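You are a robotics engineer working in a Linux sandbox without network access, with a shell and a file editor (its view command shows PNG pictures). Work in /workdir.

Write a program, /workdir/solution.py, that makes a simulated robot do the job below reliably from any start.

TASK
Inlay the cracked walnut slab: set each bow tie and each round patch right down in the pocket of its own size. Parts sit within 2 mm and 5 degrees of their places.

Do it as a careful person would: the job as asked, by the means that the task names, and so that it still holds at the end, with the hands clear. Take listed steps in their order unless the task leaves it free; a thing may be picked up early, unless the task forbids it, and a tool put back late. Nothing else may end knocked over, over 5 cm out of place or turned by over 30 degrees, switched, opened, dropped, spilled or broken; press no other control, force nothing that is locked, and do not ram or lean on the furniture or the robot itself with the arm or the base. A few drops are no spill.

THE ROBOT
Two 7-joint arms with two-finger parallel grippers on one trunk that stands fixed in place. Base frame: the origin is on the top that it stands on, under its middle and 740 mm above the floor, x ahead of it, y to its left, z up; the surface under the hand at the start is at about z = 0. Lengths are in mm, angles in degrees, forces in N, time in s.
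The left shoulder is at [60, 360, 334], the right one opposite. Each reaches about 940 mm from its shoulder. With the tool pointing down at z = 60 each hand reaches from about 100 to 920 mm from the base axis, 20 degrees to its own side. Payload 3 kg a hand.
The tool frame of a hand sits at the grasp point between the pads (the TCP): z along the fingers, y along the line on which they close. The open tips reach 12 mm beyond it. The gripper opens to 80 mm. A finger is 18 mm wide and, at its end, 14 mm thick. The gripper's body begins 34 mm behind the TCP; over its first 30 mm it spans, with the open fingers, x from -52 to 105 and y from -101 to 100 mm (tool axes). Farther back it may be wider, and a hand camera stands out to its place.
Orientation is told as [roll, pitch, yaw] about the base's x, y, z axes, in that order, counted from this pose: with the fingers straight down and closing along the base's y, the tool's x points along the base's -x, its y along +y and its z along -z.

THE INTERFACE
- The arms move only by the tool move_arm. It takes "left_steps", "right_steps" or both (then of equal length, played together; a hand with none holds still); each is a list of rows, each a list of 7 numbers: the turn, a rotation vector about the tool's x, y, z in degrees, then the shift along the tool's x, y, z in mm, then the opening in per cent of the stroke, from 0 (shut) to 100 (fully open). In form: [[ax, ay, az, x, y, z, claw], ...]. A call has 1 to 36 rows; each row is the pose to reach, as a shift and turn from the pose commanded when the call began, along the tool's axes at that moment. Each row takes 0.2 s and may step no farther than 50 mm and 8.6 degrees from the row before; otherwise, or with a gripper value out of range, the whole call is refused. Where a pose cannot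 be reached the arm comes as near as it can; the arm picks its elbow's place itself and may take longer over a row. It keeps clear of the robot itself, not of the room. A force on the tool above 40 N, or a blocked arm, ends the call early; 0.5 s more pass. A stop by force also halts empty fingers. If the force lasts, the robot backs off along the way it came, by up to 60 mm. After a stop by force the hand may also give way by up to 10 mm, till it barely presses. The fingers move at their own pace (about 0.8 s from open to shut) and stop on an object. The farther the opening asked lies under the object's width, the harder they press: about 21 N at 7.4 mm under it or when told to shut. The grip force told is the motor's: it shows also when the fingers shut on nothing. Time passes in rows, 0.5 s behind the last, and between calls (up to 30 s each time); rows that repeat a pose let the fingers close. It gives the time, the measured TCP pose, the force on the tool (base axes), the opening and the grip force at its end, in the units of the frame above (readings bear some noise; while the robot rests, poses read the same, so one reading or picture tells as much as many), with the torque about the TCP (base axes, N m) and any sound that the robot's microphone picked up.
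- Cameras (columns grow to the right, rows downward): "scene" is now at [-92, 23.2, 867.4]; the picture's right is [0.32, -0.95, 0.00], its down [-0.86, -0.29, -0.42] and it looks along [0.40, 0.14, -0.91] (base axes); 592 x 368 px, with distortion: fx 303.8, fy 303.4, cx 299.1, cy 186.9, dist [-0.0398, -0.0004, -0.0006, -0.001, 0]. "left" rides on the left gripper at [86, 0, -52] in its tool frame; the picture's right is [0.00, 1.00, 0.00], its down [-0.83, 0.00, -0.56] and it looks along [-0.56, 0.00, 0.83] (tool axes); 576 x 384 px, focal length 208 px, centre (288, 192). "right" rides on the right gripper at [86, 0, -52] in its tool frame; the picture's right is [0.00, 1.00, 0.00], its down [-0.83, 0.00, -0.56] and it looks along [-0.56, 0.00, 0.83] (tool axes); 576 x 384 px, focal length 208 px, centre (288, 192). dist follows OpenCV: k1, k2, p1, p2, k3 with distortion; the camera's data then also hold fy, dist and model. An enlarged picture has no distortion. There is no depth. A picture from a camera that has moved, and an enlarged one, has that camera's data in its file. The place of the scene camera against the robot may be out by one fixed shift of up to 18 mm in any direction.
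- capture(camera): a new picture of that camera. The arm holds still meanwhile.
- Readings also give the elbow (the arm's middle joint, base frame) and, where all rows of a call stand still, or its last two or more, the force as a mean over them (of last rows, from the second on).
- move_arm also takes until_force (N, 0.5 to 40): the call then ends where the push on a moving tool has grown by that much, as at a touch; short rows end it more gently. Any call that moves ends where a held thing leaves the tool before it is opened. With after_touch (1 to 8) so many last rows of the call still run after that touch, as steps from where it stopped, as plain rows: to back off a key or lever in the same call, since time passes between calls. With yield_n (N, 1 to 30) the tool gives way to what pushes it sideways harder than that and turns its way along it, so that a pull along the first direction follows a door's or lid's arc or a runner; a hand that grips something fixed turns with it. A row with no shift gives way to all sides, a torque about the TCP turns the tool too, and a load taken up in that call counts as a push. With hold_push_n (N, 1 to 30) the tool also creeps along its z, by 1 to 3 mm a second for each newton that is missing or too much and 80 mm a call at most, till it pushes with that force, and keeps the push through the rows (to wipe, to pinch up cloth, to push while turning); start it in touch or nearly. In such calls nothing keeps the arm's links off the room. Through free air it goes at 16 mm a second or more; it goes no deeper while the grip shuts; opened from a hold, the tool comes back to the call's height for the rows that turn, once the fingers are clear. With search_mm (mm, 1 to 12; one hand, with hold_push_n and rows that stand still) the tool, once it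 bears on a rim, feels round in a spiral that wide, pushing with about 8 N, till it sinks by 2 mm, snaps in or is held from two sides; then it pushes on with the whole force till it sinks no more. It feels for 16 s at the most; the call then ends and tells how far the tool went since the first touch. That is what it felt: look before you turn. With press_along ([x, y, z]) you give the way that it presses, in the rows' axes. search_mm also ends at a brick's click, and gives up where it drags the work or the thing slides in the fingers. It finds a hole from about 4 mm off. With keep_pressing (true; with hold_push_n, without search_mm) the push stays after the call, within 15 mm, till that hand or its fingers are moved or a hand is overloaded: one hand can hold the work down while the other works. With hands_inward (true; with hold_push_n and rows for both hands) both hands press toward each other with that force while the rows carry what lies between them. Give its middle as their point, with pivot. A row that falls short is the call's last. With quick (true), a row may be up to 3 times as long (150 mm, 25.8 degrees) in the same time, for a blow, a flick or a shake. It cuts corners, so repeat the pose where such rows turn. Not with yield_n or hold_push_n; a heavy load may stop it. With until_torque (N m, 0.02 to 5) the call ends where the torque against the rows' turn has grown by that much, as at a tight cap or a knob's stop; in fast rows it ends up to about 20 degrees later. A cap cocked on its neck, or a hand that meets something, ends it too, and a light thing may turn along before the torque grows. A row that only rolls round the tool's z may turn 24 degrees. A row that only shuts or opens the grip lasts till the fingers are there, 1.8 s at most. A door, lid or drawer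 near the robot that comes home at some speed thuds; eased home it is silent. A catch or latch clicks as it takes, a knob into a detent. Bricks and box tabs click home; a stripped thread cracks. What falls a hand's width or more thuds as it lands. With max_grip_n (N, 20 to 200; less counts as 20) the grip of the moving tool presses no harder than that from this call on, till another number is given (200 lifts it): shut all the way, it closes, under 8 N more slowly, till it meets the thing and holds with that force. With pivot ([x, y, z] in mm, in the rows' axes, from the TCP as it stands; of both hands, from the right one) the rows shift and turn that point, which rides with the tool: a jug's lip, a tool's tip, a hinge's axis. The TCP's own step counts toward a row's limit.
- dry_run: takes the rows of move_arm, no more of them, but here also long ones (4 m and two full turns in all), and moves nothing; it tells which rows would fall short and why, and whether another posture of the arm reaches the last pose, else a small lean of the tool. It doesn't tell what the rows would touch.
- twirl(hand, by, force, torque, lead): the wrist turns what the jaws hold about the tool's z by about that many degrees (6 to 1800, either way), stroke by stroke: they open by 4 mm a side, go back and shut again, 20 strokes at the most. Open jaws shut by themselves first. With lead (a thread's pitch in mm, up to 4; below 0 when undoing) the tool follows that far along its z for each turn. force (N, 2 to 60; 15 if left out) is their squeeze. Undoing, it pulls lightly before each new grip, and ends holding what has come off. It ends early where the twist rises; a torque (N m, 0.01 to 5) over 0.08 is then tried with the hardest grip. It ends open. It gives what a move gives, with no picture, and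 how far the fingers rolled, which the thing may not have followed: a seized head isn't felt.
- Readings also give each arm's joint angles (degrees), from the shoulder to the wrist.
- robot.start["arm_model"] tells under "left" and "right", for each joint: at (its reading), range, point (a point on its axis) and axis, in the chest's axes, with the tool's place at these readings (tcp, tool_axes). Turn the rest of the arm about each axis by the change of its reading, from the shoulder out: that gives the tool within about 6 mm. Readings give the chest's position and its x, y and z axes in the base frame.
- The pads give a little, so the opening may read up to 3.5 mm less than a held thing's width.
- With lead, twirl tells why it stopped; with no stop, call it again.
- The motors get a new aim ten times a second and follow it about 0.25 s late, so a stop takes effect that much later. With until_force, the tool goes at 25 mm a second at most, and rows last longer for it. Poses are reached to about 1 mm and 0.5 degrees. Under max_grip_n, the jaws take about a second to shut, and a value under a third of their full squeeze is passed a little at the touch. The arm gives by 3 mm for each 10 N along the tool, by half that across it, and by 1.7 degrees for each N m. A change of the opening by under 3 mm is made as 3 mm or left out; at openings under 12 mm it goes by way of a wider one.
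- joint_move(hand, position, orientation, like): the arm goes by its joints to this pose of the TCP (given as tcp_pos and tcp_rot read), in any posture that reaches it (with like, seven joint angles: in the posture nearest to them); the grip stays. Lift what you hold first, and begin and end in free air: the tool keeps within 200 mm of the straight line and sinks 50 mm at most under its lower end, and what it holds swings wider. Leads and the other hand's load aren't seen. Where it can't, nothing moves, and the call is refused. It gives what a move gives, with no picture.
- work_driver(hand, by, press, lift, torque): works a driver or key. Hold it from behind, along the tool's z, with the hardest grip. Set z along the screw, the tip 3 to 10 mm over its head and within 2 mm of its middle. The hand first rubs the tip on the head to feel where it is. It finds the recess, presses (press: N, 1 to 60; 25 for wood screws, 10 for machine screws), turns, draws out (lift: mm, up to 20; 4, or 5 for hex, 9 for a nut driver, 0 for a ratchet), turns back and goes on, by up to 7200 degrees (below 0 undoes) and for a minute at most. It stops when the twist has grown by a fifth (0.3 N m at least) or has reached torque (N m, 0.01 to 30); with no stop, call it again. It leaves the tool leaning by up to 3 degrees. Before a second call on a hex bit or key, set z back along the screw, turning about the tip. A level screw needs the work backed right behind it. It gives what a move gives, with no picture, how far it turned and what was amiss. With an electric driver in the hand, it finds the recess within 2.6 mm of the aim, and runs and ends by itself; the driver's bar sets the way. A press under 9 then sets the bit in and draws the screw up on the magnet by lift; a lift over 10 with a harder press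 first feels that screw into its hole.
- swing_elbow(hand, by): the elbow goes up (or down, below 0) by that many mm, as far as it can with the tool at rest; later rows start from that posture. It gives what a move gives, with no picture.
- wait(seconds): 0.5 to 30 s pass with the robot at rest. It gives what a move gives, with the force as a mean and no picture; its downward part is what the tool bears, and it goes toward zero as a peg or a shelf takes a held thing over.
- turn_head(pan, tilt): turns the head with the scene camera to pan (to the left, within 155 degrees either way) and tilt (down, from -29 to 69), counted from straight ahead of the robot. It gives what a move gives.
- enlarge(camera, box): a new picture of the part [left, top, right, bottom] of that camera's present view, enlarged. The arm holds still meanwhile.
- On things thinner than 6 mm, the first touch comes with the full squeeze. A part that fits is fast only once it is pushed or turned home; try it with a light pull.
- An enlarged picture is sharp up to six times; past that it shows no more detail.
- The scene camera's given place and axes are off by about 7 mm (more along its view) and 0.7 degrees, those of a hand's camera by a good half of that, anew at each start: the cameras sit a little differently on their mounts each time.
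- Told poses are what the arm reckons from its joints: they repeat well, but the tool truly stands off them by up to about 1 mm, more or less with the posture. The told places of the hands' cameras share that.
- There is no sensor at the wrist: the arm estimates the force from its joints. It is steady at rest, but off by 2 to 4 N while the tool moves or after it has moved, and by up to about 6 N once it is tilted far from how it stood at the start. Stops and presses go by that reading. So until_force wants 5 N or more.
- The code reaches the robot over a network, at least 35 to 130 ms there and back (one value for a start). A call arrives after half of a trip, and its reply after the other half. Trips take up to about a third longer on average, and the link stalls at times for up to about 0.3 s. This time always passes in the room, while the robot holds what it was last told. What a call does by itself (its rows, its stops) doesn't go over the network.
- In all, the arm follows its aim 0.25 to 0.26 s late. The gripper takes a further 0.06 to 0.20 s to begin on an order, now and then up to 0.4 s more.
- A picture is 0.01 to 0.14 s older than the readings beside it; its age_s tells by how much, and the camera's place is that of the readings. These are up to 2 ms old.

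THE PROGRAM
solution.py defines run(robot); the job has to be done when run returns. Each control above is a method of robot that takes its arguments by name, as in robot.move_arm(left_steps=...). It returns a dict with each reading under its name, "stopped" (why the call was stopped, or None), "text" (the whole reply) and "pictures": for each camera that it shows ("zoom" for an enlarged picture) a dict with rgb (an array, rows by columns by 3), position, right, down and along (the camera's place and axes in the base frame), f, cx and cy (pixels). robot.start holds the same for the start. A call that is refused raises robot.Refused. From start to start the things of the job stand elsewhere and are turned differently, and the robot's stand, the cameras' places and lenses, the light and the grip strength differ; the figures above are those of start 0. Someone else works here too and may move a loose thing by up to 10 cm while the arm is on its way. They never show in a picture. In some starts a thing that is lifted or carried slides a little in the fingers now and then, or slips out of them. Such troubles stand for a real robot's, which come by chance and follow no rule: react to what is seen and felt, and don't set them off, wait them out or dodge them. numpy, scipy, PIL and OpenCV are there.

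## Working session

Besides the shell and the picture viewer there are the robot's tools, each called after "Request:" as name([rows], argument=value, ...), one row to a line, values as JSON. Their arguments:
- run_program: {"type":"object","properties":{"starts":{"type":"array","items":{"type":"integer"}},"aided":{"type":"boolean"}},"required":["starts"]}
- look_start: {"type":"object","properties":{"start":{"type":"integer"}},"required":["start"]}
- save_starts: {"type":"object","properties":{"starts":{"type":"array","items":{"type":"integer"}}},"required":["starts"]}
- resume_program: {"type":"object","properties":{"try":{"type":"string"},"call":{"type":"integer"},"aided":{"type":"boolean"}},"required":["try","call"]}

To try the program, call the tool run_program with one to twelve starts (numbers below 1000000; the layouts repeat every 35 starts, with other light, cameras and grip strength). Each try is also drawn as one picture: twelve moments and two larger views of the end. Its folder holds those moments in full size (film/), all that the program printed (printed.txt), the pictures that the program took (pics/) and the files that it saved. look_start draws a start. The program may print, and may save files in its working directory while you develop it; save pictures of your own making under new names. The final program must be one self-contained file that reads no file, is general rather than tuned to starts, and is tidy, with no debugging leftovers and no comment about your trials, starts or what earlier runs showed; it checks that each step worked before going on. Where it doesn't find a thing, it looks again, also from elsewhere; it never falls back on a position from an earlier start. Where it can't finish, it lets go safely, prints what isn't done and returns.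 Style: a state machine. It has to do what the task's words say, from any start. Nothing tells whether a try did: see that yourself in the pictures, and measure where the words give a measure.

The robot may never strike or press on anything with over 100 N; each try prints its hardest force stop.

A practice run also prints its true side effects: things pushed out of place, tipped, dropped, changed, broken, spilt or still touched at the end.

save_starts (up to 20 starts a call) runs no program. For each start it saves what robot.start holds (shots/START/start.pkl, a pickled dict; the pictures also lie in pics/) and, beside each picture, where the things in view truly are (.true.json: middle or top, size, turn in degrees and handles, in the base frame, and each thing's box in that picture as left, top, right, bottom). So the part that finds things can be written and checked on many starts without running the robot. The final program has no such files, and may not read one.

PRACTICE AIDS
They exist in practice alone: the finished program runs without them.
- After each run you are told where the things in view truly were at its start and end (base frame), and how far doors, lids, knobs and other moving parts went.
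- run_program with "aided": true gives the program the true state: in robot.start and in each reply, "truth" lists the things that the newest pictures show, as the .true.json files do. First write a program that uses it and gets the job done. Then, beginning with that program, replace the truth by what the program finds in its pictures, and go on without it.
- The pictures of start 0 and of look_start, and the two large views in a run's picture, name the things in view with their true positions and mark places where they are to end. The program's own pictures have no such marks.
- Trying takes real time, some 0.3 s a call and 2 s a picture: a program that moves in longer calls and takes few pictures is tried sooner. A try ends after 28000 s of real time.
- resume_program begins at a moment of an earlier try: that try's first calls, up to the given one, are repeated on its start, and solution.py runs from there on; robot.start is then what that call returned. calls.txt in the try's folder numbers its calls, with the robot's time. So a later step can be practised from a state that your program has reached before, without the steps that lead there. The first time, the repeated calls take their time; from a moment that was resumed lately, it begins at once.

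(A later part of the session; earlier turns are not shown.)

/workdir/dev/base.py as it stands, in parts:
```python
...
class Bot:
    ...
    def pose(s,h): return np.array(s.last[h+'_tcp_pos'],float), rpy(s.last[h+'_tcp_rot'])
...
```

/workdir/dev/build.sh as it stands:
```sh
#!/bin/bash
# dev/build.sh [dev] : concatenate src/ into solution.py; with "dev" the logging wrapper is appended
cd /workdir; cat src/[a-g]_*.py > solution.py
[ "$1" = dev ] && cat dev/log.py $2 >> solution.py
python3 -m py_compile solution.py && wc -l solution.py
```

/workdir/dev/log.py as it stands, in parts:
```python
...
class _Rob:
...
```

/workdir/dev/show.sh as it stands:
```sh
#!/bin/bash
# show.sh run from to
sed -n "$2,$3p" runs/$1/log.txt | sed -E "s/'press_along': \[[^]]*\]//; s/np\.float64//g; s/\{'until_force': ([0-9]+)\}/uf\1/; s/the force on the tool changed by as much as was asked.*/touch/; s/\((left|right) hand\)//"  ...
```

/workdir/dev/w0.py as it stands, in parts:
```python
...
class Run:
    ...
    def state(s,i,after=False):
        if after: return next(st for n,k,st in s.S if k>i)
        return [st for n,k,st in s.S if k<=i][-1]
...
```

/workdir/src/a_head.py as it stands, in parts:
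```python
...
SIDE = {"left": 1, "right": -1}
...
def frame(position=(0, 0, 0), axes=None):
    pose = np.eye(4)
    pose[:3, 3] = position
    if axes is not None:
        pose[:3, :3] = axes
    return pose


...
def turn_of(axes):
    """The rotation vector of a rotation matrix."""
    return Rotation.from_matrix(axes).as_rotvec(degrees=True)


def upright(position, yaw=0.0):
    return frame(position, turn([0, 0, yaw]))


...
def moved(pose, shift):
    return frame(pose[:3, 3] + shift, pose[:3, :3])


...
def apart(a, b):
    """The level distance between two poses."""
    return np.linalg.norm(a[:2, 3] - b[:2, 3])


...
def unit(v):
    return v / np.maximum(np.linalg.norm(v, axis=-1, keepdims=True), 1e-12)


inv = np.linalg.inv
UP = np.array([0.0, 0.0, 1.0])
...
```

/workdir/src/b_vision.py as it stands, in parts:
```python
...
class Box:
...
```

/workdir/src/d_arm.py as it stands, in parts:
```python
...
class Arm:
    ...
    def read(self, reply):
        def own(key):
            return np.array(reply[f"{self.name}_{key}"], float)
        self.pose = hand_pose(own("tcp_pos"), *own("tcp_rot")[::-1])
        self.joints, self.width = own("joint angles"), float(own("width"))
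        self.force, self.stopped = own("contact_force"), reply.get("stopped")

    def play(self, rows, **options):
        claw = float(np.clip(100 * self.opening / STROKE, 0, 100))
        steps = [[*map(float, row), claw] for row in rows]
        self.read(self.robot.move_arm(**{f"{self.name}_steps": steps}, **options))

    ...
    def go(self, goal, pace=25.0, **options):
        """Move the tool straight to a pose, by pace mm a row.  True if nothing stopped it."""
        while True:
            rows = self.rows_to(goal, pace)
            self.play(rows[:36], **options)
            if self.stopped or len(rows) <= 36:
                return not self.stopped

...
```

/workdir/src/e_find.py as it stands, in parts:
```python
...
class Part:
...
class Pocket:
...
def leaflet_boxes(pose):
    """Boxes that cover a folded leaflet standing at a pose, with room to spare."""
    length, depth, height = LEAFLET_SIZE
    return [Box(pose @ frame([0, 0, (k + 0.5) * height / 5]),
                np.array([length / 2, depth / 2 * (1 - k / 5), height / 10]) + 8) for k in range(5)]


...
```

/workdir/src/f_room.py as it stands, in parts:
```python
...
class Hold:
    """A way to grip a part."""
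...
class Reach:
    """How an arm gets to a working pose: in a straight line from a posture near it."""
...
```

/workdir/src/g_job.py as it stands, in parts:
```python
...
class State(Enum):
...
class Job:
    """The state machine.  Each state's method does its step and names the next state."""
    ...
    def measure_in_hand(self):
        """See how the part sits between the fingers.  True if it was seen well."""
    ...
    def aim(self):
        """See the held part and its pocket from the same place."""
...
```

View /workdir/tmp/a.png

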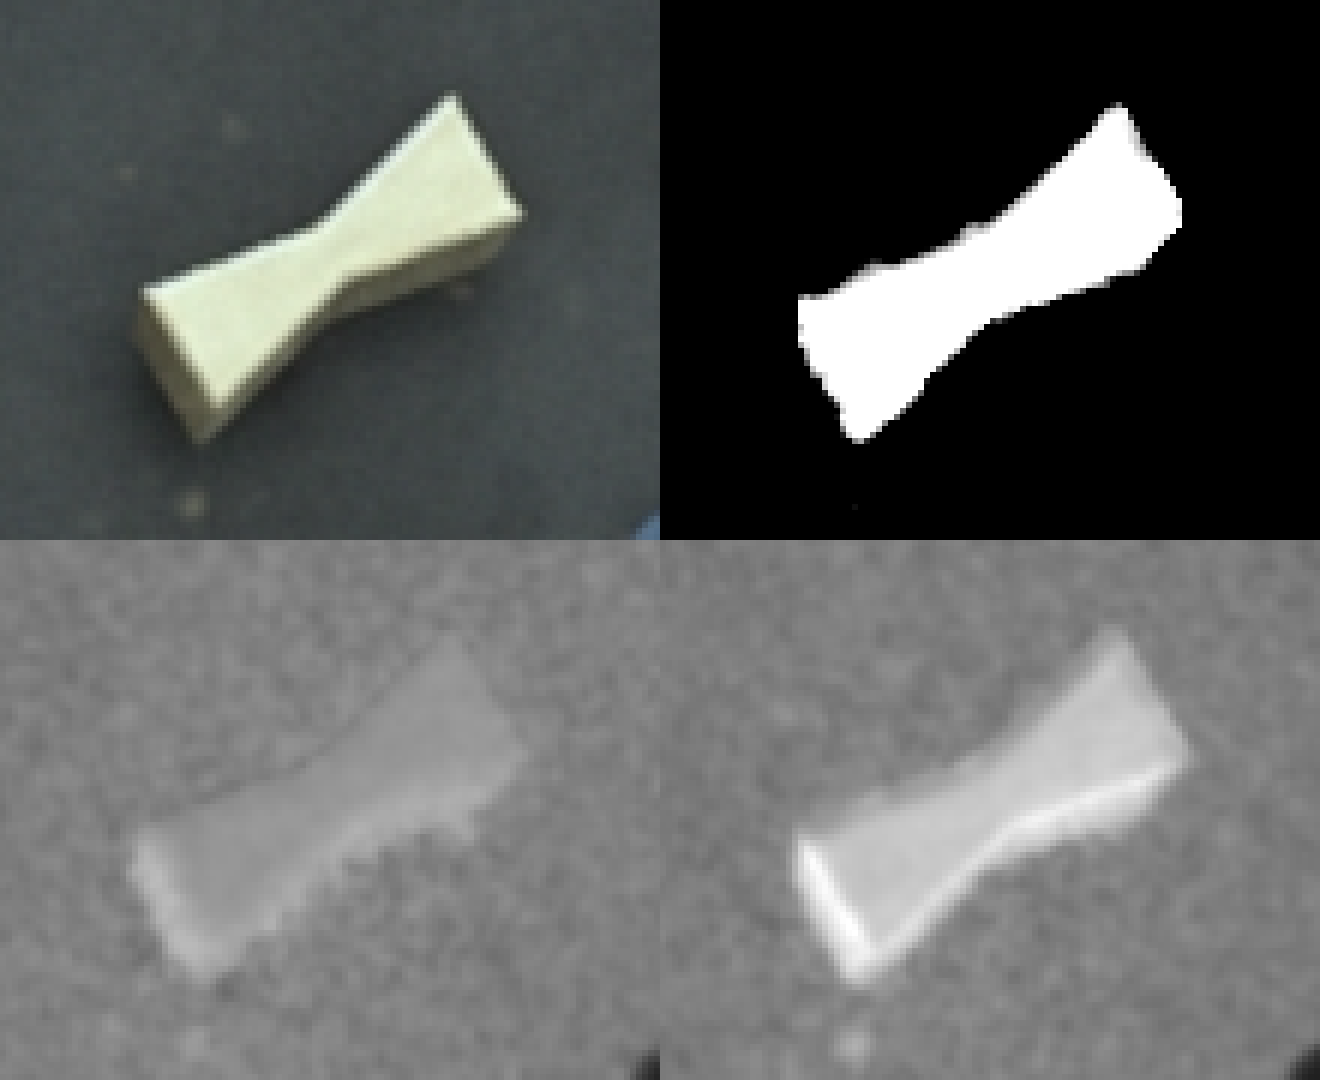

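```bash
cd /workdir && cat dev/ins.py; python3 dev/ins.py runs/018_* | grep -v tie | cut -c1-200 | head -80
```

```text
import re,sys,glob,numpy as np
rows=[]
for d in sys.argv[1:]:
    L=open(d+'/log.txt').read().split('\n')
    for n,l in enumerate(L):
        if l.startswith('== INSERT'):
            kind=eval(l[10:]); goal=np.array(eval(L[n-1].split('goal ')[1])); M=[]
            for m in L[n+1:]:
                if m.startswith('== '): nxt=m[3:8]; break
                g=re.match(r"#\d+ t(\S+) move_ (\w) (\{.*?\})? ?(\[[^\]]*\]) (\[[^\]]*\]) F",m)
                if g: M.append((float(g[1]),g[2],g[3] or '',np.array(eval(g[4])),np.array(eval(g[5]))))
            T=[m for m in M if 'until' in m[2]]; P=[m for m in M if 'hold' in m[2]]
            if not T or not P: continue
            T,P=T[-1],P[-1]; y=np.radians(T[4][2]); R=np.array([[-np.cos(y),-np.sin(y)],[-np.sin(y),np.cos(y)]])
            rows.append((kind,d[-7:],T[1],round(T[4][1]),R@(T[3][:2]-goal[:2]),T[3][2]-goal[2],R@(P[3][:2]-goal[:2]),P[3][2]-goal[2],P[0]-T[0],nxt))
for form in('round','tie'):
    R=[r for r in rows if r[0][0]==form]
    if form=='round':
        for r in R: print(r[0][1],r[1],r[2],r[3],'touch',r[4].round(1),round(r[5],1),'end',r[6].round(1),round(r[7],1),round(r[8],1),r[9])
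    print(form,len(R),'straight in',sum(r[5]<4 for r in R),'fails',sum(r[9]!='PRESS' for r in R))
    ok=[r for r in R if r[9]=='PRESS' and np.abs(r[6]).max()<2.5]
    print(' touch err',np.mean([r[4] for r in ok],0).round(2),np.std([r[4] for r in ok],0).round(2),'end err',np.mean([r[6] for r in ok],0).round(2),np.std([r[6] for r in ok],0).round(2),'z',np.mean([r[7] for r in ok]).round(2),np.std([r[7] for r in ok]).round(2))
35 start11 r 0 touch [ 0.6 -0.1] 9.1 end [-0.1 -0.1] -0.6 5.1 PRESS
30 start11 r 1 touch [-0.3  0.1] 8.6 end [-0.3  0.2] -0.1 6.5 PRESS
25 start11 r 0 touch [0.2 0.2] 9.4 end [-0.2 -0.1] -1.1 8.6 PRESS
20 start11 l -15 touch [-0.2  0.7] 0.4 end [-0.2  0.9] 0.2 1.2 PRESS
20 start11 r 0 touch [0.3 0.3] 1.0 end [-0.1  0.3] 0.2 1.2 PRESS
35 start13 r 0 touch [-1.7 -0. ] 11.2 end [-2.3  0.2] 6.9 4.7 CARRY
35 start13 r -6 touch [-0.1 -0.2] 7.7 end [0.5 0.5] -1.2 6.6 PRESS
30 start13 r 0 touch [-0.4 -0.1] -0.6 end [-0.5 -0.1] -0.9 1.2 PRESS
25 start13 r 0 touch [ 0.5 -0.5] 8.9 end [-0.1  0.3] -1.4 2.8 PRESS
20 start13 l -14 touch [-0.1 -0.2] 9.3 end [-1.   0.6] 7.9 5.9 CARRY
20 start13 l -31 touch [-0.5  0.1] 9.5 end [-4.6  0.7] 2.8 10.6 CARRY
20 start13 r -14 touch [-0.2 -0. ] -0.3 end [-0.2 -0.1] -0.5 1.2 PRESS
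20 start13 r 0 touch [-0.3  0.2] -1.0 end [-0.9  0. ] -1.8 1.2 PRESS
35 start15 r 0 touch [-0.1  0.2] 8.7 end [-0.4 -0. ] -0.1 5.6 PRESS
30 start15 r 1 touch [0.1 0.3] 9.0 end [-0.3  0.1] -0.4 5.8 PRESS
25 start15 r 0 touch [-0.2  0.2] -0.4 end [-0.1  0.2] -1.2 1.1 PRESS
20 start15 r 15 touch [-0.3  0.1] 0.2 end [-0.3  0.1] 0.0 1.2 PRESS
20 start15 l 0 touch [ 0.2 -0.2] 9.1 end [-0.7 -0.2] 0.1 7.8 PRESS
35 start19 l -15 touch [-0.1 -0.1] 8.9 end [ 0.5 -0.3] 0.3 5.6 PRESS
30 start19 l 0 touch [ 0.1 -0.2] -0.2 end [ 0.3 -0.1] -0.3 1.1 PRESS
25 start19 l 2 touch [-0.5 -0.3] 0.4 end [-0.5 -0.4] 0.1 1.1 PRESS
20 start19 l -1 touch [0.1 0.2] 0.4 end [0.1 0.4] 0.2 1.2 PRESS
20 start19 l 1 touch [-0.4 -0.1] 0.5 end [-0.5 -0.3] 0.2 1.1 PRESS
35 start23 l 1 touch [-0.2 -0.3] -0.7 end [-0.5 -0.4] -1.2 1.2 PRESS
30 start23 r 0 touch [ 0.1 -0.2] 0.0 end [-0.  -0.1] -1.1 1.2 PRESS
25 start23 r 0 touch [-0.9  0.3] 9.3 end [0.2 0.3] -1.4 12.3 PRESS
20 start23 r 16 touch [-0.1  0.5] 8.6 end [-0.5  0.2] -0.1 5.5 PRESS
20 start23 r -17 touch [-1.5  0.3] -0.7 end [-1.3  0.3] -0.9 1.1 PRESS
35 start29 r 0 touch [-0.6 -0. ] 0.4 end [-0.7 -0.2] 0.1 1.2 PRESS
30 start29 r 0 touch [-0.4 -0.2] 0.3 end [-0.4 -0.1] 0.0 1.1 PRESS
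25 start29 r 0 touch [0.7 0.1] 9.5 end [-0.  -0.1] -0.3 8.8 PRESS
20 start29 r -15 touch [-0.7 -0.5] 8.3 end [-0.   0.2] -0.3 6.2 PRESS
20 start29 r 2 touch [0.1 0. ] 8.3 end [-0.5  0.1] -1.0 2.7 PRESS
35 _start3 r 0 touch [0.1 0.1] 9.2 end [-0.7 -0.2] 0.3 5.8 PRESS
30 _start3 r 0 touch [-0.6  0.1] 9.0 end [-0.4  0. ] -0.1 2.6 PRESS
25 _start3 r 0 touch [-0.2  0.2] 0.4 end [-0.3  0.1] -0.5 1.2 PRESS
20 _start3 l -14 touch [-0.4  0.5] 9.6 end [-4.6  0.1] 2.8 10.9 CARRY
20 _start3 l -31 touch [0.3 0.5] 10.2 end [-3.3  0.3] 4.5 9.9 PRESS
20 _start3 r 0 touch [-0.2  0. ] 0.7 end [-0.1 -0.1] 0.6 1.2 PRESS
35 start30 r 0 touch [0.2 0.6] 9.0 end [0.2 0.5] -0.4 2.8 PRESS
30 start30 r 2 touch [-0.3 -0.1] 0.1 end [-0.6 -0.1] -0.2 1.1 PRESS
25 start30 r 0 touch [ 0.8 -0.3] 8.9 end [-2.2  0. ] 2.0 5.7 PRESS
20 start30 r 20 touch [0.6 0.5] 1.2 end [0.5 0.4] 1.0 1.2 PRESS
20 start30 r -15 touch [-0.4 -0.3] 0.0 end [-0.7 -0.3] -0.2 1.2 PRESS
round 44 straight in 21 fails 4
 touch err [-0.11  0.03] [0.45 0.28] end err [-0.31  0.05] [0.49 0.27] z -0.31 0.72
 touch err [0.09 0.04] [0.31 0.26] end err [ 0.22 -0.03] [0.5  0.32] z 0.22 0.64
```

```bash
cd /workdir && ls dev; grep -n "== INSERT ('round', 20)" runs/018_start3/log.txt; n=$(grep -n "== INSERT ('round', 20)" runs/018_start3/log.txt | head -1 | cut -d: -f1); dev/show.sh 018_start3 $((n-12)) $((n+34)) 330
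```

```text
a1.py
a2.py
a3.py
base.py
build.sh
c1.py
e1.py
e2.py
e3.py
e4.py
e5.py
e6.py
e7.py
e8.py
e9.py
evalset.py
geo1.py
geo2.py
ins.py
k1.py
k2.py
k3.py
k4.py
k5.py
log.py
mkset.py
mont.py
p1.py
p2.py
p3.py
p4.py
p5.py
q1.py
q2.py
show.sh
sum.sh
v0.py
v1.py
v2.py
v3.py
w0.py
w1.py
w2.py
w3.py
782:== INSERT ('round', 20)
799:== INSERT ('round', 20)
851:== INSERT ('round', 20)
#537 t739.1 joint l  [281.6, -332.0, 170.5] [1.8, -5.4, 171.8] F [0.1, -1.1, -0.3] w 19.2 q [35, 56, 53, 78, -40, 67, -98] 
#538 t740.3 joint l  [307.2, -370.4, 176.6] [3.9, -8.8, -171.3] F [-1.9, -0.5, 0.6] w 19.2 q [36, 67, 60, 64, -47, 71, -84] 
#539 t741.5 joint l  [357.7, -378.7, 150.6] [0.2, -13.7, -149.8] F [0.1, -0.8, 0.3] w 19.2 q [38, 78, 67, 49, -52, 76, -70] 
#540 t742.5 joint l  [300.9, -381.5, 119.6] [-0.1, -13.2, -149.7] F [0.4, -0.6, 0.9] w 19.2 q [37, 77, 65, 60, -54, 70, -62] 
#541 t743.6 joint l  [237.7, -378.9, 101.1] [0.3, -13.6, -150.2] F [0.4, -0.4, -0.3] w 19.2 q [35, 78, 68, 70, -59, 66, -54] 
== AIM ('round', 20)
#542 enlarge left pic81
  fit measure_in_hand [ 237.3 -380.6   87. ] 59.8 seen 0.79 agree 0.96 scale 1.0
#543 enlarge left pic82
  fit fit_pocket [ 240.8 -380.8   39.5] 0.0 seen 1.0 agree 1.0 scale 1.0
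  inhand [ 2.2  1.2 14. ] [-0.242  0.007 -0.97 ]
  pocket [240.8, -380.8, 39.0, 0.0] goal [241.2, -379.0, 53.6, 29.8]
== INSERT ('round', 20)
#544 t744.5 move_ l  [241.2, -378.9, 83.6] [0.6, -14.0, -150.2] F [-1.5, -0.5, 0.2] w 19.2 q [35, 79, 67, 70, -60, 64, -55] 
#545 t745.3 move_ l  [241.7, -378.9, 72.3] [0.6, -14.0, -150.2] F [-2.3, -1.5, 0.5] w 19.2 q [35, 80, 66, 69, -60, 63, -55] 
#546 t746.9 move_ l uf7 [241.1, -379.6, 63.2] [0.6, -14.0, -150.2] F [-0.6, -1.3, 0.9] w 19.2 q [36, 81, 66, 69, -60, 62, -55] ['stopped in row 5 : touch
#547 t757.8 move_ l {'hold_push_n': 14, , 'search_mm': 3.5} [237.3, -381.4, 56.4] [0.3, -13.9, -149.7] F [-0.1, 0.6, 0.7] w 19.2 q [37, 80, 64, 68, -58, 61, -55] ['the left tool went since the first touch: [-3.7, -1.8, -6.1]', 'stopped in row 3 : it sank and bears again, or is held from two sides; the commanded pose is now th']
#548 t759.0 wait r {'seconds': 0.6} [490.0, -620.4, 430.0] [0.1, -0.1, -30.0] F [1.2, -0.2, 0.5] w 0.0 q [-30, -11, -1, 116, 0, 74, -1] 
#549 t760.4 move_ l  [236.3, -381.5, 86.3] [0.3, -13.9, -149.7] F [-0.8, -0.8, -0.8] w 19.2 q [36, 78, 65, 69, -57, 63, -55] 
20 mm round patch: didn't go in
== CARRY ('round', 20)
#550 t761.4 joint l  [242.0, -378.6, 100.7] [0.3, -13.9, -150.2] F [-1.5, -0.8, -0.4] w 19.2 q [36, 75, 64, 70, -54, 63, -56] 
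== AIM ('round', 20)
#551 enlarge left pic83
  fit measure_in_hand [ 242.7 -380.    89.6] 60.9 seen 0.76 agree 0.91 scale 1.0
#552 enlarge left pic84
  fit fit_pocket [ 240.7 -380.9   39.5] 0.0 seen 1.0 agree 1.0 scale 1.0
  inhand [ 2.5  1.5 10.9] [-0.512 -0.002 -0.859]
  pocket [240.7, -380.9, 39.0, 0.0] goal [242.9, -377.9, 50.1, 31.1]
== INSERT ('round', 20)
#553 t762.8 move_ l  [242.3, -378.4, 80.6] [0.1, -31.1, -148.6] F [-1.4, -1.6, 0.2] w 19.2 q [29, 83, 69, 74, -48, 54, -63] 
#554 t763.6 move_ l  [242.3, -377.7, 67.4] [-0.4, -30.7, -148.9] F [-1.5, -1.4, 0.3] w 19.2 q [29, 84, 68, 73, -48, 54, -64] 
#555 t765.1 move_ l uf7 [243.4, -378.2, 60.3] [-0.3, -30.6, -148.9] F [-2.1, -0.8, 1.9] w 19.2 q [30, 85, 67, 72, -48, 54, -64] ['stopped in row 5 : touch
#556 t775.0 move_ l {'hold_push_n': 14, , 'search_mm': 3.5} [240.2, -379.9, 54.6] [-0.2, -29.8, -148.2] F [-2.7, 0.2, 2.7] w 19.2 q [31, 84, 66, 72, -48, 52, -64] ['the left tool went since the first touch: [-2.9, -1.8, -5.1]', 'stopped in row 3 : it sank and bears again, or is held from two sides; the commanded pose is now th']
#557 t776.2 wait r {'seconds': 0.6} [489.9, -620.6, 429.9] [0.1, -0.1, -30.0] F [1.1, -0.1, 1.1] w 0.0 q [-30, -11, -1, 116, 0, 74, -1] 
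#558 t777.4 move_ l  [240.1, -380.0, 54.7] [-0.2, -29.8, -148.2] F [-3.0, -0.4, 2.2] w 29.2 q [31, 84, 66, 72, -48, 52, -64] 
#559 t778.3 move_ l  [239.9, -379.9, 80.7] [-0.1, -29.8, -148.2] F [-0.9, -1.2, 0.4] w 29.2 q [30, 82, 67, 74, -47, 53, -62] 
== PRESS ('round', 20)
#560 t779.7 move_ l  [240.0, -380.0, 80.7] [-0.1, -29.8, -148.2] F [-1.0, -1.3, 0.3] w 0.0 q [30, 82, 67, 74, -47, 53, -62] 
#561 t781.5 move_ l uf8 [239.8, -380.8, 70.3] [-0.2, -29.8, -148.2] F [-1.7, 1.2, 1.3] w 0.0 q [31, 82, 66, 73, -47, 53, -63] ['stopped in row 6 : touch
#562 t782.6 move_ l {'hold_push_n': 18, } [240.2, -381.0, 64.6] [0.0, -29.9, -148.2] F [-0.2, 5.1, 12.8] w 0.0 q [31, 83, 66, 73, -47, 52, -63] 
#563 t783.6 move_ l  [239.8, -381.0, 91.1] [-0.1, -29.8, -148.2] F [0.5, -0.8, -0.4] w 0.0 q [30, 80, 67, 74, -46, 54, -62] 
== CHOOSE ('round', 20)
  way right [127.9, 160.0, 23.4, -180.0] tilt 0 cost 28 w 20 36 taker None
== APPROACH ('round', 20)
#564 t788.0 joint l  [299.3, -277.8, 141.0] [0.0, -29.9, -148.1] F [0.3, -0.7, 0.7] w 0.0 q [8, 71, 71, 97, -44, 52, -64] 
#565 t789.7 joint l  [207.4, -155.5, 103.9] [-13.3, -7.9, -114.0] F [-1.4, -1.6, 0.0] w 0.0 q [16, 36, 54, 127, -23, 38, -31] 
```

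```bash
cd /workdir
cat > dev/x1.py <<'E'

import glob as _g
def restore(robot):
    """Job as it stood in an earlier try, found by the time of the resumed moment."""
    t=robot.start['time_s']
    for d in sorted(_g.glob('/workdir/runs/018_*')):
        L=open(d+'/log.txt').read().split('\n')
        hit=[n for n,l in enumerate(L) if l.startswith('#') and f' t{t} ' in l and str(robot.start['left_tcp_pos']) in l or l.startswith('#') and f' t{t} ' in l and str(robot.start['right_tcp_pos']) in l]
        if hit: break
    k=sum(l.startswith('== ') for l in L[:hit[0]]); S=_pk.load(open(d+'/state.pkl','rb')); st=S[k-1][2]; print(d,k,S[k-1][0])
    j=Job(robot); R=j.room
    for a in j.arms: a.mount,a.cast=st['mount'][a.name],st['cast'][a.name]
    R.slab=Box(st['slab'],np.array([235,133,19.5])); R.leaflet=leaflet_boxes(moved(st['leaflet'],[0,0,-26.5]))
    R.pockets=[Pocket(*p) for p in st['pockets']]; R.parts=[Part(*p) for p in st['parts']]
    j.arm=min(j.arms,key=lambda a:a.pose[2,3]); j.in_hand=st['in_hand']; j.arm.opening=0
    j.pocket=min([p for p in R.pockets if not p.filled],key=lambda p:apart(p.pose,j.arm.pose)); j.part=Part(j.pocket.kind,np.eye(4))
    j.way=Reach(j.arm,None,None,None,0,Hold(0,None,j.pocket.kind[1]))
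    return j
def twist(arm,centre,force,angles):
    rows=[]
    for a in angles:
        c=inv(arm.pose)@upright(centre,a)@frame(-centre)@arm.pose
        rows.append(np.r_[turn_of(c[:3,:3]),c[:3,3]])
    arm.play(rows,hold_push_n=force,press_along=(-arm.pose[2,:3]).tolist())
def run(robot):
    robot=_Rob(robot); j=restore(robot); arm=j.arm; above=arm.pose; _VERB[0]=1
    offs=[(0,0),(.6,0),(-.6,0),(0,.6),(0,-.6),(1,0),(-1,0),(0,1),(0,-1),(1.4,0),(-1.4,0),(0,1.4),(1.9,0),(-1.9,0)]
    for off in offs:
        for again in range(3):
            if j.aim() is not State.INSERT: print('RES lost'); return
            lean0=np.degrees(np.arcsin(j.in_hand[0,2]))
            o=off if not again else (0,0)
            goal=moved(j.goal,o[0]*unit(j.goal[:3,0]*[1,1,0])+o[1]*unit(j.goal[:3,1]*[1,1,0]))
            arm.go(moved(goal,30*UP)); arm.go(moved(goal,18*UP)); arm.go(moved(goal,-3*UP),4,until_force=7)
            h0=arm.pose[2,3]-goal[2,3]; e0=(inv(j.goal)@arm.pose)[:2,3]
            twist(arm,(arm.pose@j.in_hand)[:3,3],8,[4,8,4,0,-4,-8,-4,0]*2)
            h1=arm.pose[2,3]-goal[2,3]; e1=(inv(j.goal)@arm.pose)[:2,3]; F=arm.force
            arm.go(moved(arm.pose,25*UP),8); arm.go(above); j.measure_in_hand()
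            print('RES',o,'touch',e0.round(1),round(h0,1),'end',e1.round(1),round(h1,1),'F',F,'lean',round(lean0,1),round(np.degrees(np.arcsin(j.in_hand[0,2])),1),'z',j.in_hand[2,3].round(1))
            if h1<4: break
        else: return
E
dev/build.sh dev dev/x1.py; grep -n "t743.6\|743.6" runs/018_start3/calls.txt | cut -c1-150; n=$(grep -n "== AIM ('round', 35)" runs/018_start13/log.txt | head -1 | cut -d: -f1); dev/show.sh 018_start13 $((n-1)) $((n-1)) 150;  n=$(grep -n "== AIM ('round', 20)" runs/018_start29/log.txt | tail -1 | cut -d: -f1); dev/show.sh 018_start29 $((n-1)) $((n-1)) 150; sed -n 538,543p runs/018_start3/calls.txt | cut -c1-120
```

```text
1985 solution.py
541:541 743.6 s joint_move
#521 t755.7 joint r  [233.9, -57.0, 99.8] [-0.2, 0.2, 59.7] F [-1.1, -0.8, -1.3] w 34.1 q [57, -2, 4, 165, 0, 17, 1] []
#513 t728.5 joint r  [393.3, -85.9, 99.8] [-0.1, 0.4, -150.5] F [0.7, 1.0, -0.2] w 18.9 q [34, 8, 5, 151, -2, 21, -169] 
538 740.3 s joint_move
539 741.5 s joint_move
540 742.5 s joint_move
541 743.6 s joint_move
542 743.7 s enlarge
543 743.8 s enlarge
```

Request:
resume_program(try="018_start3", call=541)

```text
start 3: the program crashed; ended at 744 s after 0 calls; force stops 0; side effects: sl patch3 is still touched; picture: runs/019_start3/film.png
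truly, at the start (base frame, mm): maple bow tie middle [280.0, -529.0, 11.0], turned -102.0 degrees; maple bow tie middle [108.0, 46.0, 11.0], turned -79.0 degrees; maple bow tie middle [334.0, 122.0, 11.0], turned -77.0 degrees; maple bow tie middle [405.0, -519.0, 11.0], turned -116.0 degrees; maple bow tie middle [393.0, 139.0, 11.0], turned -111.0 degrees; maple bow tie middle [283.0, 152.0, 11.0], turned -89.0 degrees; maple bow tie middle [340.0, -492.0, 11.0], turned -80.0 degrees; round red patch middle [194.0, 150.0, 11.0], turned -73.0 degrees; round red patch middle [278.0, -617.0, 11.0], turned 26.0 degrees; round red patch middle [421.0, 216.0, 11.0], turned 73.0 degrees; round red patch middle [127.0, 160.0, 11.0], turned 126.0 degrees; leaflet middle [593.0, -110.0, 133.0], turned -83.0 degrees; cracked walnut slab middle [310.0, -190.0, 21.0], turned -90.0 degrees
truly, at the end (base frame, mm): maple bow tie middle [304.0, 7.0, 40.0], turned -176.0 degrees; maple bow tie middle [316.0, -52.0, 40.0], turned 172.0 degrees; maple bow tie middle [324.0, -162.0, 40.0], turned 175.0 degrees; maple bow tie middle [319.0, -108.0, 40.0], turned -173.0 degrees; maple bow tie middle [337.0, -216.0, 40.0], turned 10.0 degrees; round red patch middle [232.0, -60.0, 40.0], turned -72.0 degrees; round red patch middle [242.0, -240.0, 40.0], turned -4.0 degrees; round red patch middle [127.0, 160.0, 11.0], turned 126.0 degrees; cracked walnut slab middle [310.0, -190.0, 21.0], turned -90.0 degrees; leaflet middle [593.0, -110.0, 133.0], turned -83.0 degrees
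Traceback (most recent call last):
  File "solution.py", line 1970, in run
    robot=_Rob(robot); j=restore(robot); arm=j.arm; above=arm.pose; _VERB[0]=1
                         ~~~~~~~^^^^^^^
  File "solution.py", line 1954, in restore
    k=sum(l.startswith('== ') for l in L[:hit[0]]); S=_pk.load(open(d+'/state.pkl','rb')); st=S[k-1][2]; print(d,k,S[k-1][0])
                                          ~~~^^^
IndexError: list index out of range
```

```bash
cd /workdir && cat runs/019_start3/log.txt | head; cat > dev/embed.py <<'E'
"""embed.py RUN CALL [RUN CALL ...] -> tmp/states.py with the Job state at these calls"""
import sys,pickle,base64,re
out=[]
for d,c in zip(sys.argv[1::2],sys.argv[2::2]):
    L=open(f'/workdir/runs/{d}/log.txt').read().split('\n'); n=next(n for n,l in enumerate(L) if l.startswith(f'#{c} '))
    k=sum(l.startswith('== ') for l in L[:n]); S=pickle.load(open(f'/workdir/runs/{d}/state.pkl','rb'))
    out.append((float(re.search(r' t(\S+) ',L[n])[1]),S[k-1][2])); print(d,c,S[k-1][0],out[-1][0])
open('/workdir/tmp/states.py','w').write(f'\nimport base64 as _b\n_SAVED=_pk.loads(_b.b64decode({base64.b64encode(pickle.dumps(out))!r}))\n')
E
python3 - <<'E'
s=open('/workdir/dev/x1.py').read()
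a=s.index("    for d in sorted(_g"); b=s.index("    j=Job(robot)")
s=s[:a]+"    st=min(_SAVED,key=lambda s:abs(s[0]-t))[1]\n"+s[b:]
open('/workdir/dev/x1.py','w').write(s)
E
python3 dev/embed.py 018_start3 541 018_start13 521 018_start29 513 && dev/build.sh dev "tmp/states.py dev/x1.py"
```

```text
018_start3 541 carry 743.6
018_start13 521 carry 755.7
018_start29 513 carry 728.5
1984 solution.py
```

Request:
resume_program(try="018_start3", call=541)

```text
start 3: the program crashed; ended at 744 s after 0 calls; force stops 0; side effects: sl patch3 is still touched; picture: runs/020_start3/film.png
truly, at the start (base frame, mm): maple bow tie middle [280.0, -529.0, 11.0], turned -102.0 degrees; maple bow tie middle [108.0, 46.0, 11.0], turned -79.0 degrees; maple bow tie middle [334.0, 122.0, 11.0], turned -77.0 degrees; maple bow tie middle [405.0, -519.0, 11.0], turned -116.0 degrees; maple bow tie middle [393.0, 139.0, 11.0], turned -111.0 degrees; maple bow tie middle [283.0, 152.0, 11.0], turned -89.0 degrees; maple bow tie middle [340.0, -492.0, 11.0], turned -80.0 degrees; round red patch middle [194.0, 150.0, 11.0], turned -73.0 degrees; round red patch middle [278.0, -617.0, 11.0], turned 26.0 degrees; round red patch middle [421.0, 216.0, 11.0], turned 73.0 degrees; round red patch middle [127.0, 160.0, 11.0], turned 126.0 degrees; leaflet middle [593.0, -110.0, 133.0], turned -83.0 degrees; cracked walnut slab middle [310.0, -190.0, 21.0], turned -90.0 degrees
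truly, at the end (base frame, mm): maple bow tie middle [304.0, 7.0, 40.0], turned -176.0 degrees; maple bow tie middle [316.0, -52.0, 40.0], turned 172.0 degrees; maple bow tie middle [324.0, -162.0, 40.0], turned 175.0 degrees; maple bow tie middle [319.0, -108.0, 40.0], turned -173.0 degrees; maple bow tie middle [338.0, -268.0, 40.0], turned -12.0 degrees; maple bow tie middle [337.0, -216.0, 40.0], turned 10.0 degrees; maple bow tie middle [336.0, -366.0, 40.0], turned -15.0 degrees; maple bow tie middle [334.0, -318.0, 40.0], turned -172.0 degrees; round red patch middle [232.0, -60.0, 40.0], turned -72.0 degrees; round red patch middle [384.0, -325.0, 40.0], turned -6.0 degrees; round red patch middle [242.0, -240.0, 40.0], turned -4.0 degrees; round red patch middle [237.0, -379.0, 87.0], turned 133.0 degrees; round red patch middle [127.0, 160.0, 11.0], turned 126.0 degrees; cracked walnut slab middle [310.0, -190.0, 21.0], turned -90.0 degrees; leaflet middle [593.0, -110.0, 133.0], turned -83.0 degrees
Traceback (most recent call last):
  File "solution.py", line 1969, in run
    robot=_Rob(robot); j=restore(robot); arm=j.arm; above=arm.pose; _VERB[0]=1
                         ~~~~~~~^^^^^^^
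  File "solution.py", line 1954, in restore
    j=Job(robot); R=j.room
  File "solution.py", line 1360, in __init__
    self.arms = [Arm(robot, name) for name in SIDE]
                 ~~~^^^^^^^^^^^^^
  File "solution.py", line 553, in __init__
    self.lens = robot.start["pictures"][name]
                ~~~~~~~~~~~~~~~~~~~~~~~^^^^^^
KeyError: 'left'
```

```bash
cd /workdir && python3 - <<'E'
s=open('/workdir/dev/x1.py').read()
s=s.replace("    j=Job(robot)","    robot.start['pictures']={h:robot.capture(camera=h)['pictures'][h] for h in SIDE}\n    print('model at',robot.start['arm_model']['left']['at'],robot.start['left_joint angles'])\n    j=Job(robot)")
open('/workdir/dev/x1.py','w').write(s)
E
dev/build.sh dev "tmp/states.py dev/x1.py"
```

```text
1986 solution.py
```

Request:
resume_program(try="018_start3", call=541)

```text
start 3: the program ran to its end; ended at 834 s after 85 calls; force stops 0; side effects: none; picture: runs/021_start3/film.png
truly, at the start (base frame, mm): maple bow tie middle [280.0, -529.0, 11.0], turned -102.0 degrees; maple bow tie middle [108.0, 46.0, 11.0], turned -79.0 degrees; maple bow tie middle [334.0, 122.0, 11.0], turned -77.0 degrees; maple bow tie middle [405.0, -519.0, 11.0], turned -116.0 degrees; maple bow tie middle [393.0, 139.0, 11.0], turned -111.0 degrees; maple bow tie middle [283.0, 152.0, 11.0], turned -89.0 degrees; maple bow tie middle [340.0, -492.0, 11.0], turned -80.0 degrees; round red patch middle [194.0, 150.0, 11.0], turned -73.0 degrees; round red patch middle [278.0, -617.0, 11.0], turned 26.0 degrees; round red patch middle [421.0, 216.0, 11.0], turned 73.0 degrees; round red patch middle [127.0, 160.0, 11.0], turned 126.0 degrees; leaflet middle [593.0, -110.0, 133.0], turned -83.0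 degrees; cracked walnut slab middle [310.0, -190.0, 21.0], turned -90.0 degrees
truly, at the end (base frame, mm): maple bow tie middle [304.0, 7.0, 40.0], turned -176.0 degrees; maple bow tie middle [316.0, -52.0, 40.0], turned 172.0 degrees; maple bow tie middle [324.0, -162.0, 40.0], turned 175.0 degrees; maple bow tie middle [319.0, -108.0, 40.0], turned -173.0 degrees; maple bow tie middle [337.0, -216.0, 40.0], turned 10.0 degrees; maple bow tie middle [336.0, -366.0, 40.0], turned -15.0 degrees; round red patch middle [232.0, -60.0, 40.0], turned -72.0 degrees; round red patch middle [242.0, -240.0, 40.0], turned -4.0 degrees; round red patch middle [252.0, -342.0, 49.0], turned 54.0 degrees; round red patch middle [127.0, 160.0, 11.0], turned 126.0 degrees; cracked walnut slab middle [310.0, -190.0, 21.0], turned -90.0 degrees; leaflet middle [593.0, -110.0, 133.0], turned -83.0 degrees
```

```bash
cd /workdir && d=$(ls -d runs/0* | tail -1); grep -E "^RES|model at|TRACE|mm round" $d/log.txt | cut -c1-200
```

```text
model at [30.82, 21.57, 5.27, 96.14, -2.18, 62.4, 36.74] [34.7, 78.1, 68.0, 70.3, -59.4, 65.5, -54.1]
RES (0, 0) touch [-0.2  0.9] -0.2 end [-0.2  0.9] -0.4 F [-2.2  2.3  8. ] lean -13.9 -12.7 z 14.5
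RES (0.6, 0) touch [-1.7  0.7] 9.3 end [-0.2  0.6] -0.6 F [-3.   2.6 11.3] lean -12.5 -8.9 z 14.0
RES (-0.6, 0) touch [-1.4  0.2] 8.3 end [-0.2  0.3] -0.6 F [-0.7  1.8  8.1] lean -8.6 -8.3 z 13.6
RES (0, 0.6) touch [-2.   0.9] 11.3 end [-0.7  0.6] 1.8 F [-2.9  3.2  9.7] lean -8.5 -7.5 z 15.6
RES (0, -0.6) touch [ 0.1 -0.1] -0.0 end [ 0.5 -0.1] -0.3 F [-0.8 -3.5  7. ] lean -7.5 -6.5 z 15.3
RES (1, 0) touch [-0.6 -0.1] 10.0 end [-0.7  0.9] 9.4 F [-4.3 -1.1  8.6] lean -6.3 -10.8 z 15.3
RES (0, 0) touch [-0.5  1. ] 0.4 end [-0.1  1.2] 0.1 F [-1.6 -0.3  8.3] lean -11.0 -11.3 z 15.6
RES (-1, 0) touch [-2.2  0.2] 8.9 end [-0.3  0.4] -0.3 F [0.3 0.2 8.6] lean -11.0 -12.1 z 15.5
RES (0, 1) touch [-1.6  2. ] 9.8 end [-2.7  2.8] 9.7 F [-1.1 -0.2  9.3] lean -11.9 -11.9 z 15.5
20 mm round patch: slipped out of the fingers
RES lost
```

```bash
cd /workdir && cat dev/p1.py | head -60; cat dev/p5.py | head -30
```

```text
import os,pickle,time,sys,glob,json
for f in sorted(glob.glob('/workdir/src/[a-f]_*.py')): exec(compile(open(f).read(),f,'exec'))
LAY=[(('tie',96),355,157,4),(('tie',84),367,97,-8),(('tie',72),370,41,7),(('tie',72),375,-13,-5),(('tie',60),388,-67,10),(('tie',60),389,-119,-12),(('tie',48),385,-169,8),(('tie',48),387,-217,-15),(('round',35),283,89,0),(('round',30),435,-176,0),(('round',25),293,-91,0),(('round',20),444,64,0),(('round',20),291,-231,0)]
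def world(s):
    class R: start=pickle.load(open(f'/workdir/shots/{s}/start.pkl','rb'))
    T={}
    L=[t for f in glob.glob(f'/workdir/shots/{s}/pics/*.true.json') for t in json.load(open(f))['things']]
    for f in glob.glob(f'/workdir/runs/00[67]_start{s}/truth.pkl'): L+=pickle.load(open(f,'rb'))
    for t in L: T[(t['name'],tuple(t['centre']))]=t
    T=list(T.values())
    arms=[Arm(R,h) for h in SIDE]; room=Room(arms)
    sl=[t for t in T if 'slab' in t['name']]
    c=np.array(sl[0]['centre'][:2]) if sl else np.array([310,-190.])
    room.slab=Box(upright([*c,19.5],90),np.array([235,133,19.5]))
    lf=[t for t in T if t['name']=='leaflet' and abs(t['centre'][1]-c[1])<300]
    room.leaflet=leaflet_boxes(upright([*lf[0]['centre'][:2],0],lf[0]['yaw']) if lf else upright([c[0]+290,c[1],0],90))
    room.pockets=[Pocket(k,upright([x-360+c[0],y+40+c[1],39],a)) for k,x,y,a in LAY]
    for t in T:
        if 'bow tie' in t['name'] or 'round red' in t['name']:
            room.parts.append(Part(('tie' if 'tie' in t['name'] else 'round',int(round(t['size'][0]))),upright([*t['centre'][:2],10.5],t['yaw'])))
    return room,bool(lf)
if __name__=='__main__':
  for s in eval(sys.argv[1]):
    room,lf=world(s); t0=time.time(); out=[]; n=len(room.parts)
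    if os.environ.get('Q1'):
        for a in room.arms:
            q1=float(os.environ['Q1']); a.parked=np.array([q1,-3,-32-q1,116,0,70,0.])
    park={a:a.parked for a in room.arms}
    for a in room.arms: a.joints=park[a]
    def go(a,q,balls):
        room.other(a).joints=park[room.other(a)]
        r=room.route(a,q,balls)
        if r is None and len(sys.argv)>2:
            for x in (a.joints,q): print('  X',x.round(),a.chain.place(x)[1][0,:3,3].round(),room.arm_gap(a,x).round(),room.arm_gap(a,x,True).round(),room.hand_gap(a,a.chain.place(x)[1],balls).round())
        a.joints=q
        return 'X' if r is None else str(len(r))
    for pk in room.pockets:
        P=[p for p in room.parts if p.kind==pk.kind]
        if not P: out.append('-'); pk.filled=True; continue
        w=waist(pk.kind); opts=[]; INS=[]
        for pitch in (0,15,-15):
            if pitch and (INS or pk.kind[0]=='tie') and (opts or pk.kind[0]=='tie'): break
            Hs=seating_holds(pk.kind,pitch)
            for a in room.arms:
                i=room.insertion(a,pk,inv(Hs[0].tool),w)
                if i:
                    INS.append(i); opts+=[(g.cost+i.cost,p,g,i) for p in P for g in [room.grasp(a,p,Hs)] if g]
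        if opts:
            c,p,g,i=min(opts,key=lambda o:o[0]); a=g.arm; ins={a:i}; r=go(a,g.posture,hand_balls(g.opening)); room.parts.remove(p); a.joints=room.posture(a,[moved(g.pose,[0,0,42])],near=g.posture)[0]
            r+=go(a,ins[a].posture,hand_balls(g.hold.width,Box(inv(g.pose)@p.pose,half_size(p.kind))))
            if g.cost>120 or ins[a].cost>120 or 'X' in r or tilt_of(g.pose)>1: out.append(f'{a.name[0]}t{tilt_of(g.pose):.0f}:{g.cost:.0f}+{ins[a].cost:.0f}/{r}')
        else:
            tk=cheapest(INS)
            if not tk: out.append('NOINS'); room.parts.remove(P[0]); continue
            TP=round(tilt_of(tk.pose)); tk=tk.arm; TP=TP if TP==0 or room.insertion(tk,pk,inv(seating_holds(pk.kind,TP)[0].tool),w) else -TP
            opts=[(g.cost,p,g) for a in room.arms for p in P for g in [room.grasp(a,p,fetching_holds(p.kind))] if g]
            if not opts: out.append(f'NOGRASP{pk.kind}{[p.pose[:2,3] for p in P]}'); room.parts.remove(P[0]); continue
            c,p,g=min(opts,key=lambda o:o[0]); a=g.arm; r=go(a,g.posture,hand_balls(g.opening)); H=inv(g.pose)@p.pose
            d=next(iter(room.resting_places(a,p,H,g.hold,tk,seating_holds(p.kind,TP))),None); room.parts.remove(p)
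            if d is None: out.append('NOREST'); continue
import sys; __name__='m'
exec(open('/workdir/dev/p1.py').read())
rng=np.random.default_rng(int(sys.argv[1]))
for n in range(int(sys.argv[2])):
    s=int(rng.integers(35)); room,_=world(s); k=int(rng.integers(13)); pk=room.pockets[k]
    for a in room.arms: a.joints=a.parked
    for p in room.pockets[:k+1]:
        c=[q for q in room.parts if q.kind==p.kind]
        if c: room.parts.remove(c[0]); last=c[0]
        p.filled=p is not pk
    if not c: continue
    mode=rng.choice(['side','end']) if pk.kind[0]=='tie' else 'side'
    A=Rotation.from_euler('ZYX',[rng.uniform(0,360),*{'side':(0,90),'end':(90,0)}[mode]],degrees=True).as_matrix()
    for _ in range(100):
        xy=last.pose[:3,3]+(pk.pose[:3,3]-last.pose[:3,3])*rng.uniform(0,1)+rng.normal(0,25,3); d=room.slab.distance(xy*[1,1,0]+20*UP)
        part=lying(pk.kind,frame(xy,A),39.*(d<0)); pts=apply(part.pose,corners(part.box.half))
        if (d<-19 or d>35) and min(b.distance(pts).min() for b in room.small_things()+room.bases)>3: break
    out=f'{s} {pk.kind} {mode} {part.pose[:3,3].round()}'; t=time.time()
    way,holds=room.seatings(pk)[0]
    while is_tipped(part) and len(out)<400:
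        room.parts.append(part)
        g=cheapest([room.grasp(a,part,all_holds(part)) for a in room.arms]); room.parts.remove(part)
        if not g: out+=' NOGRASP'; break
        g.arm.joints=g.posture; H=inv(g.pose)@part.pose
        D=room.resting_places(g.arm,part,H,g.hold,way.arm,holds)
        out+=f' [{g.arm.name} c{g.cost:.0f} lean{tilt_of(g.pose):.0f} w{g.hold.width:.0f} short{np.degrees(np.arccos(np.abs(g.hold.up).max())):.0f}'
        if not D: out+=' NOREST'; break
        r=[room.route(g.arm,d.posture,hand_balls(g.hold.width,Box(H,part.box.half))) for d in D[:3]]
        out+=f' down c{D[0].cost:.0f} lean{tilt_of(D[0].pose):.0f} n{len(D)} routes {[x and len(x) for x in r]}]'; g.arm.joints=g.arm.parked
        part=lying(part.kind,D[0].pose@H)
```

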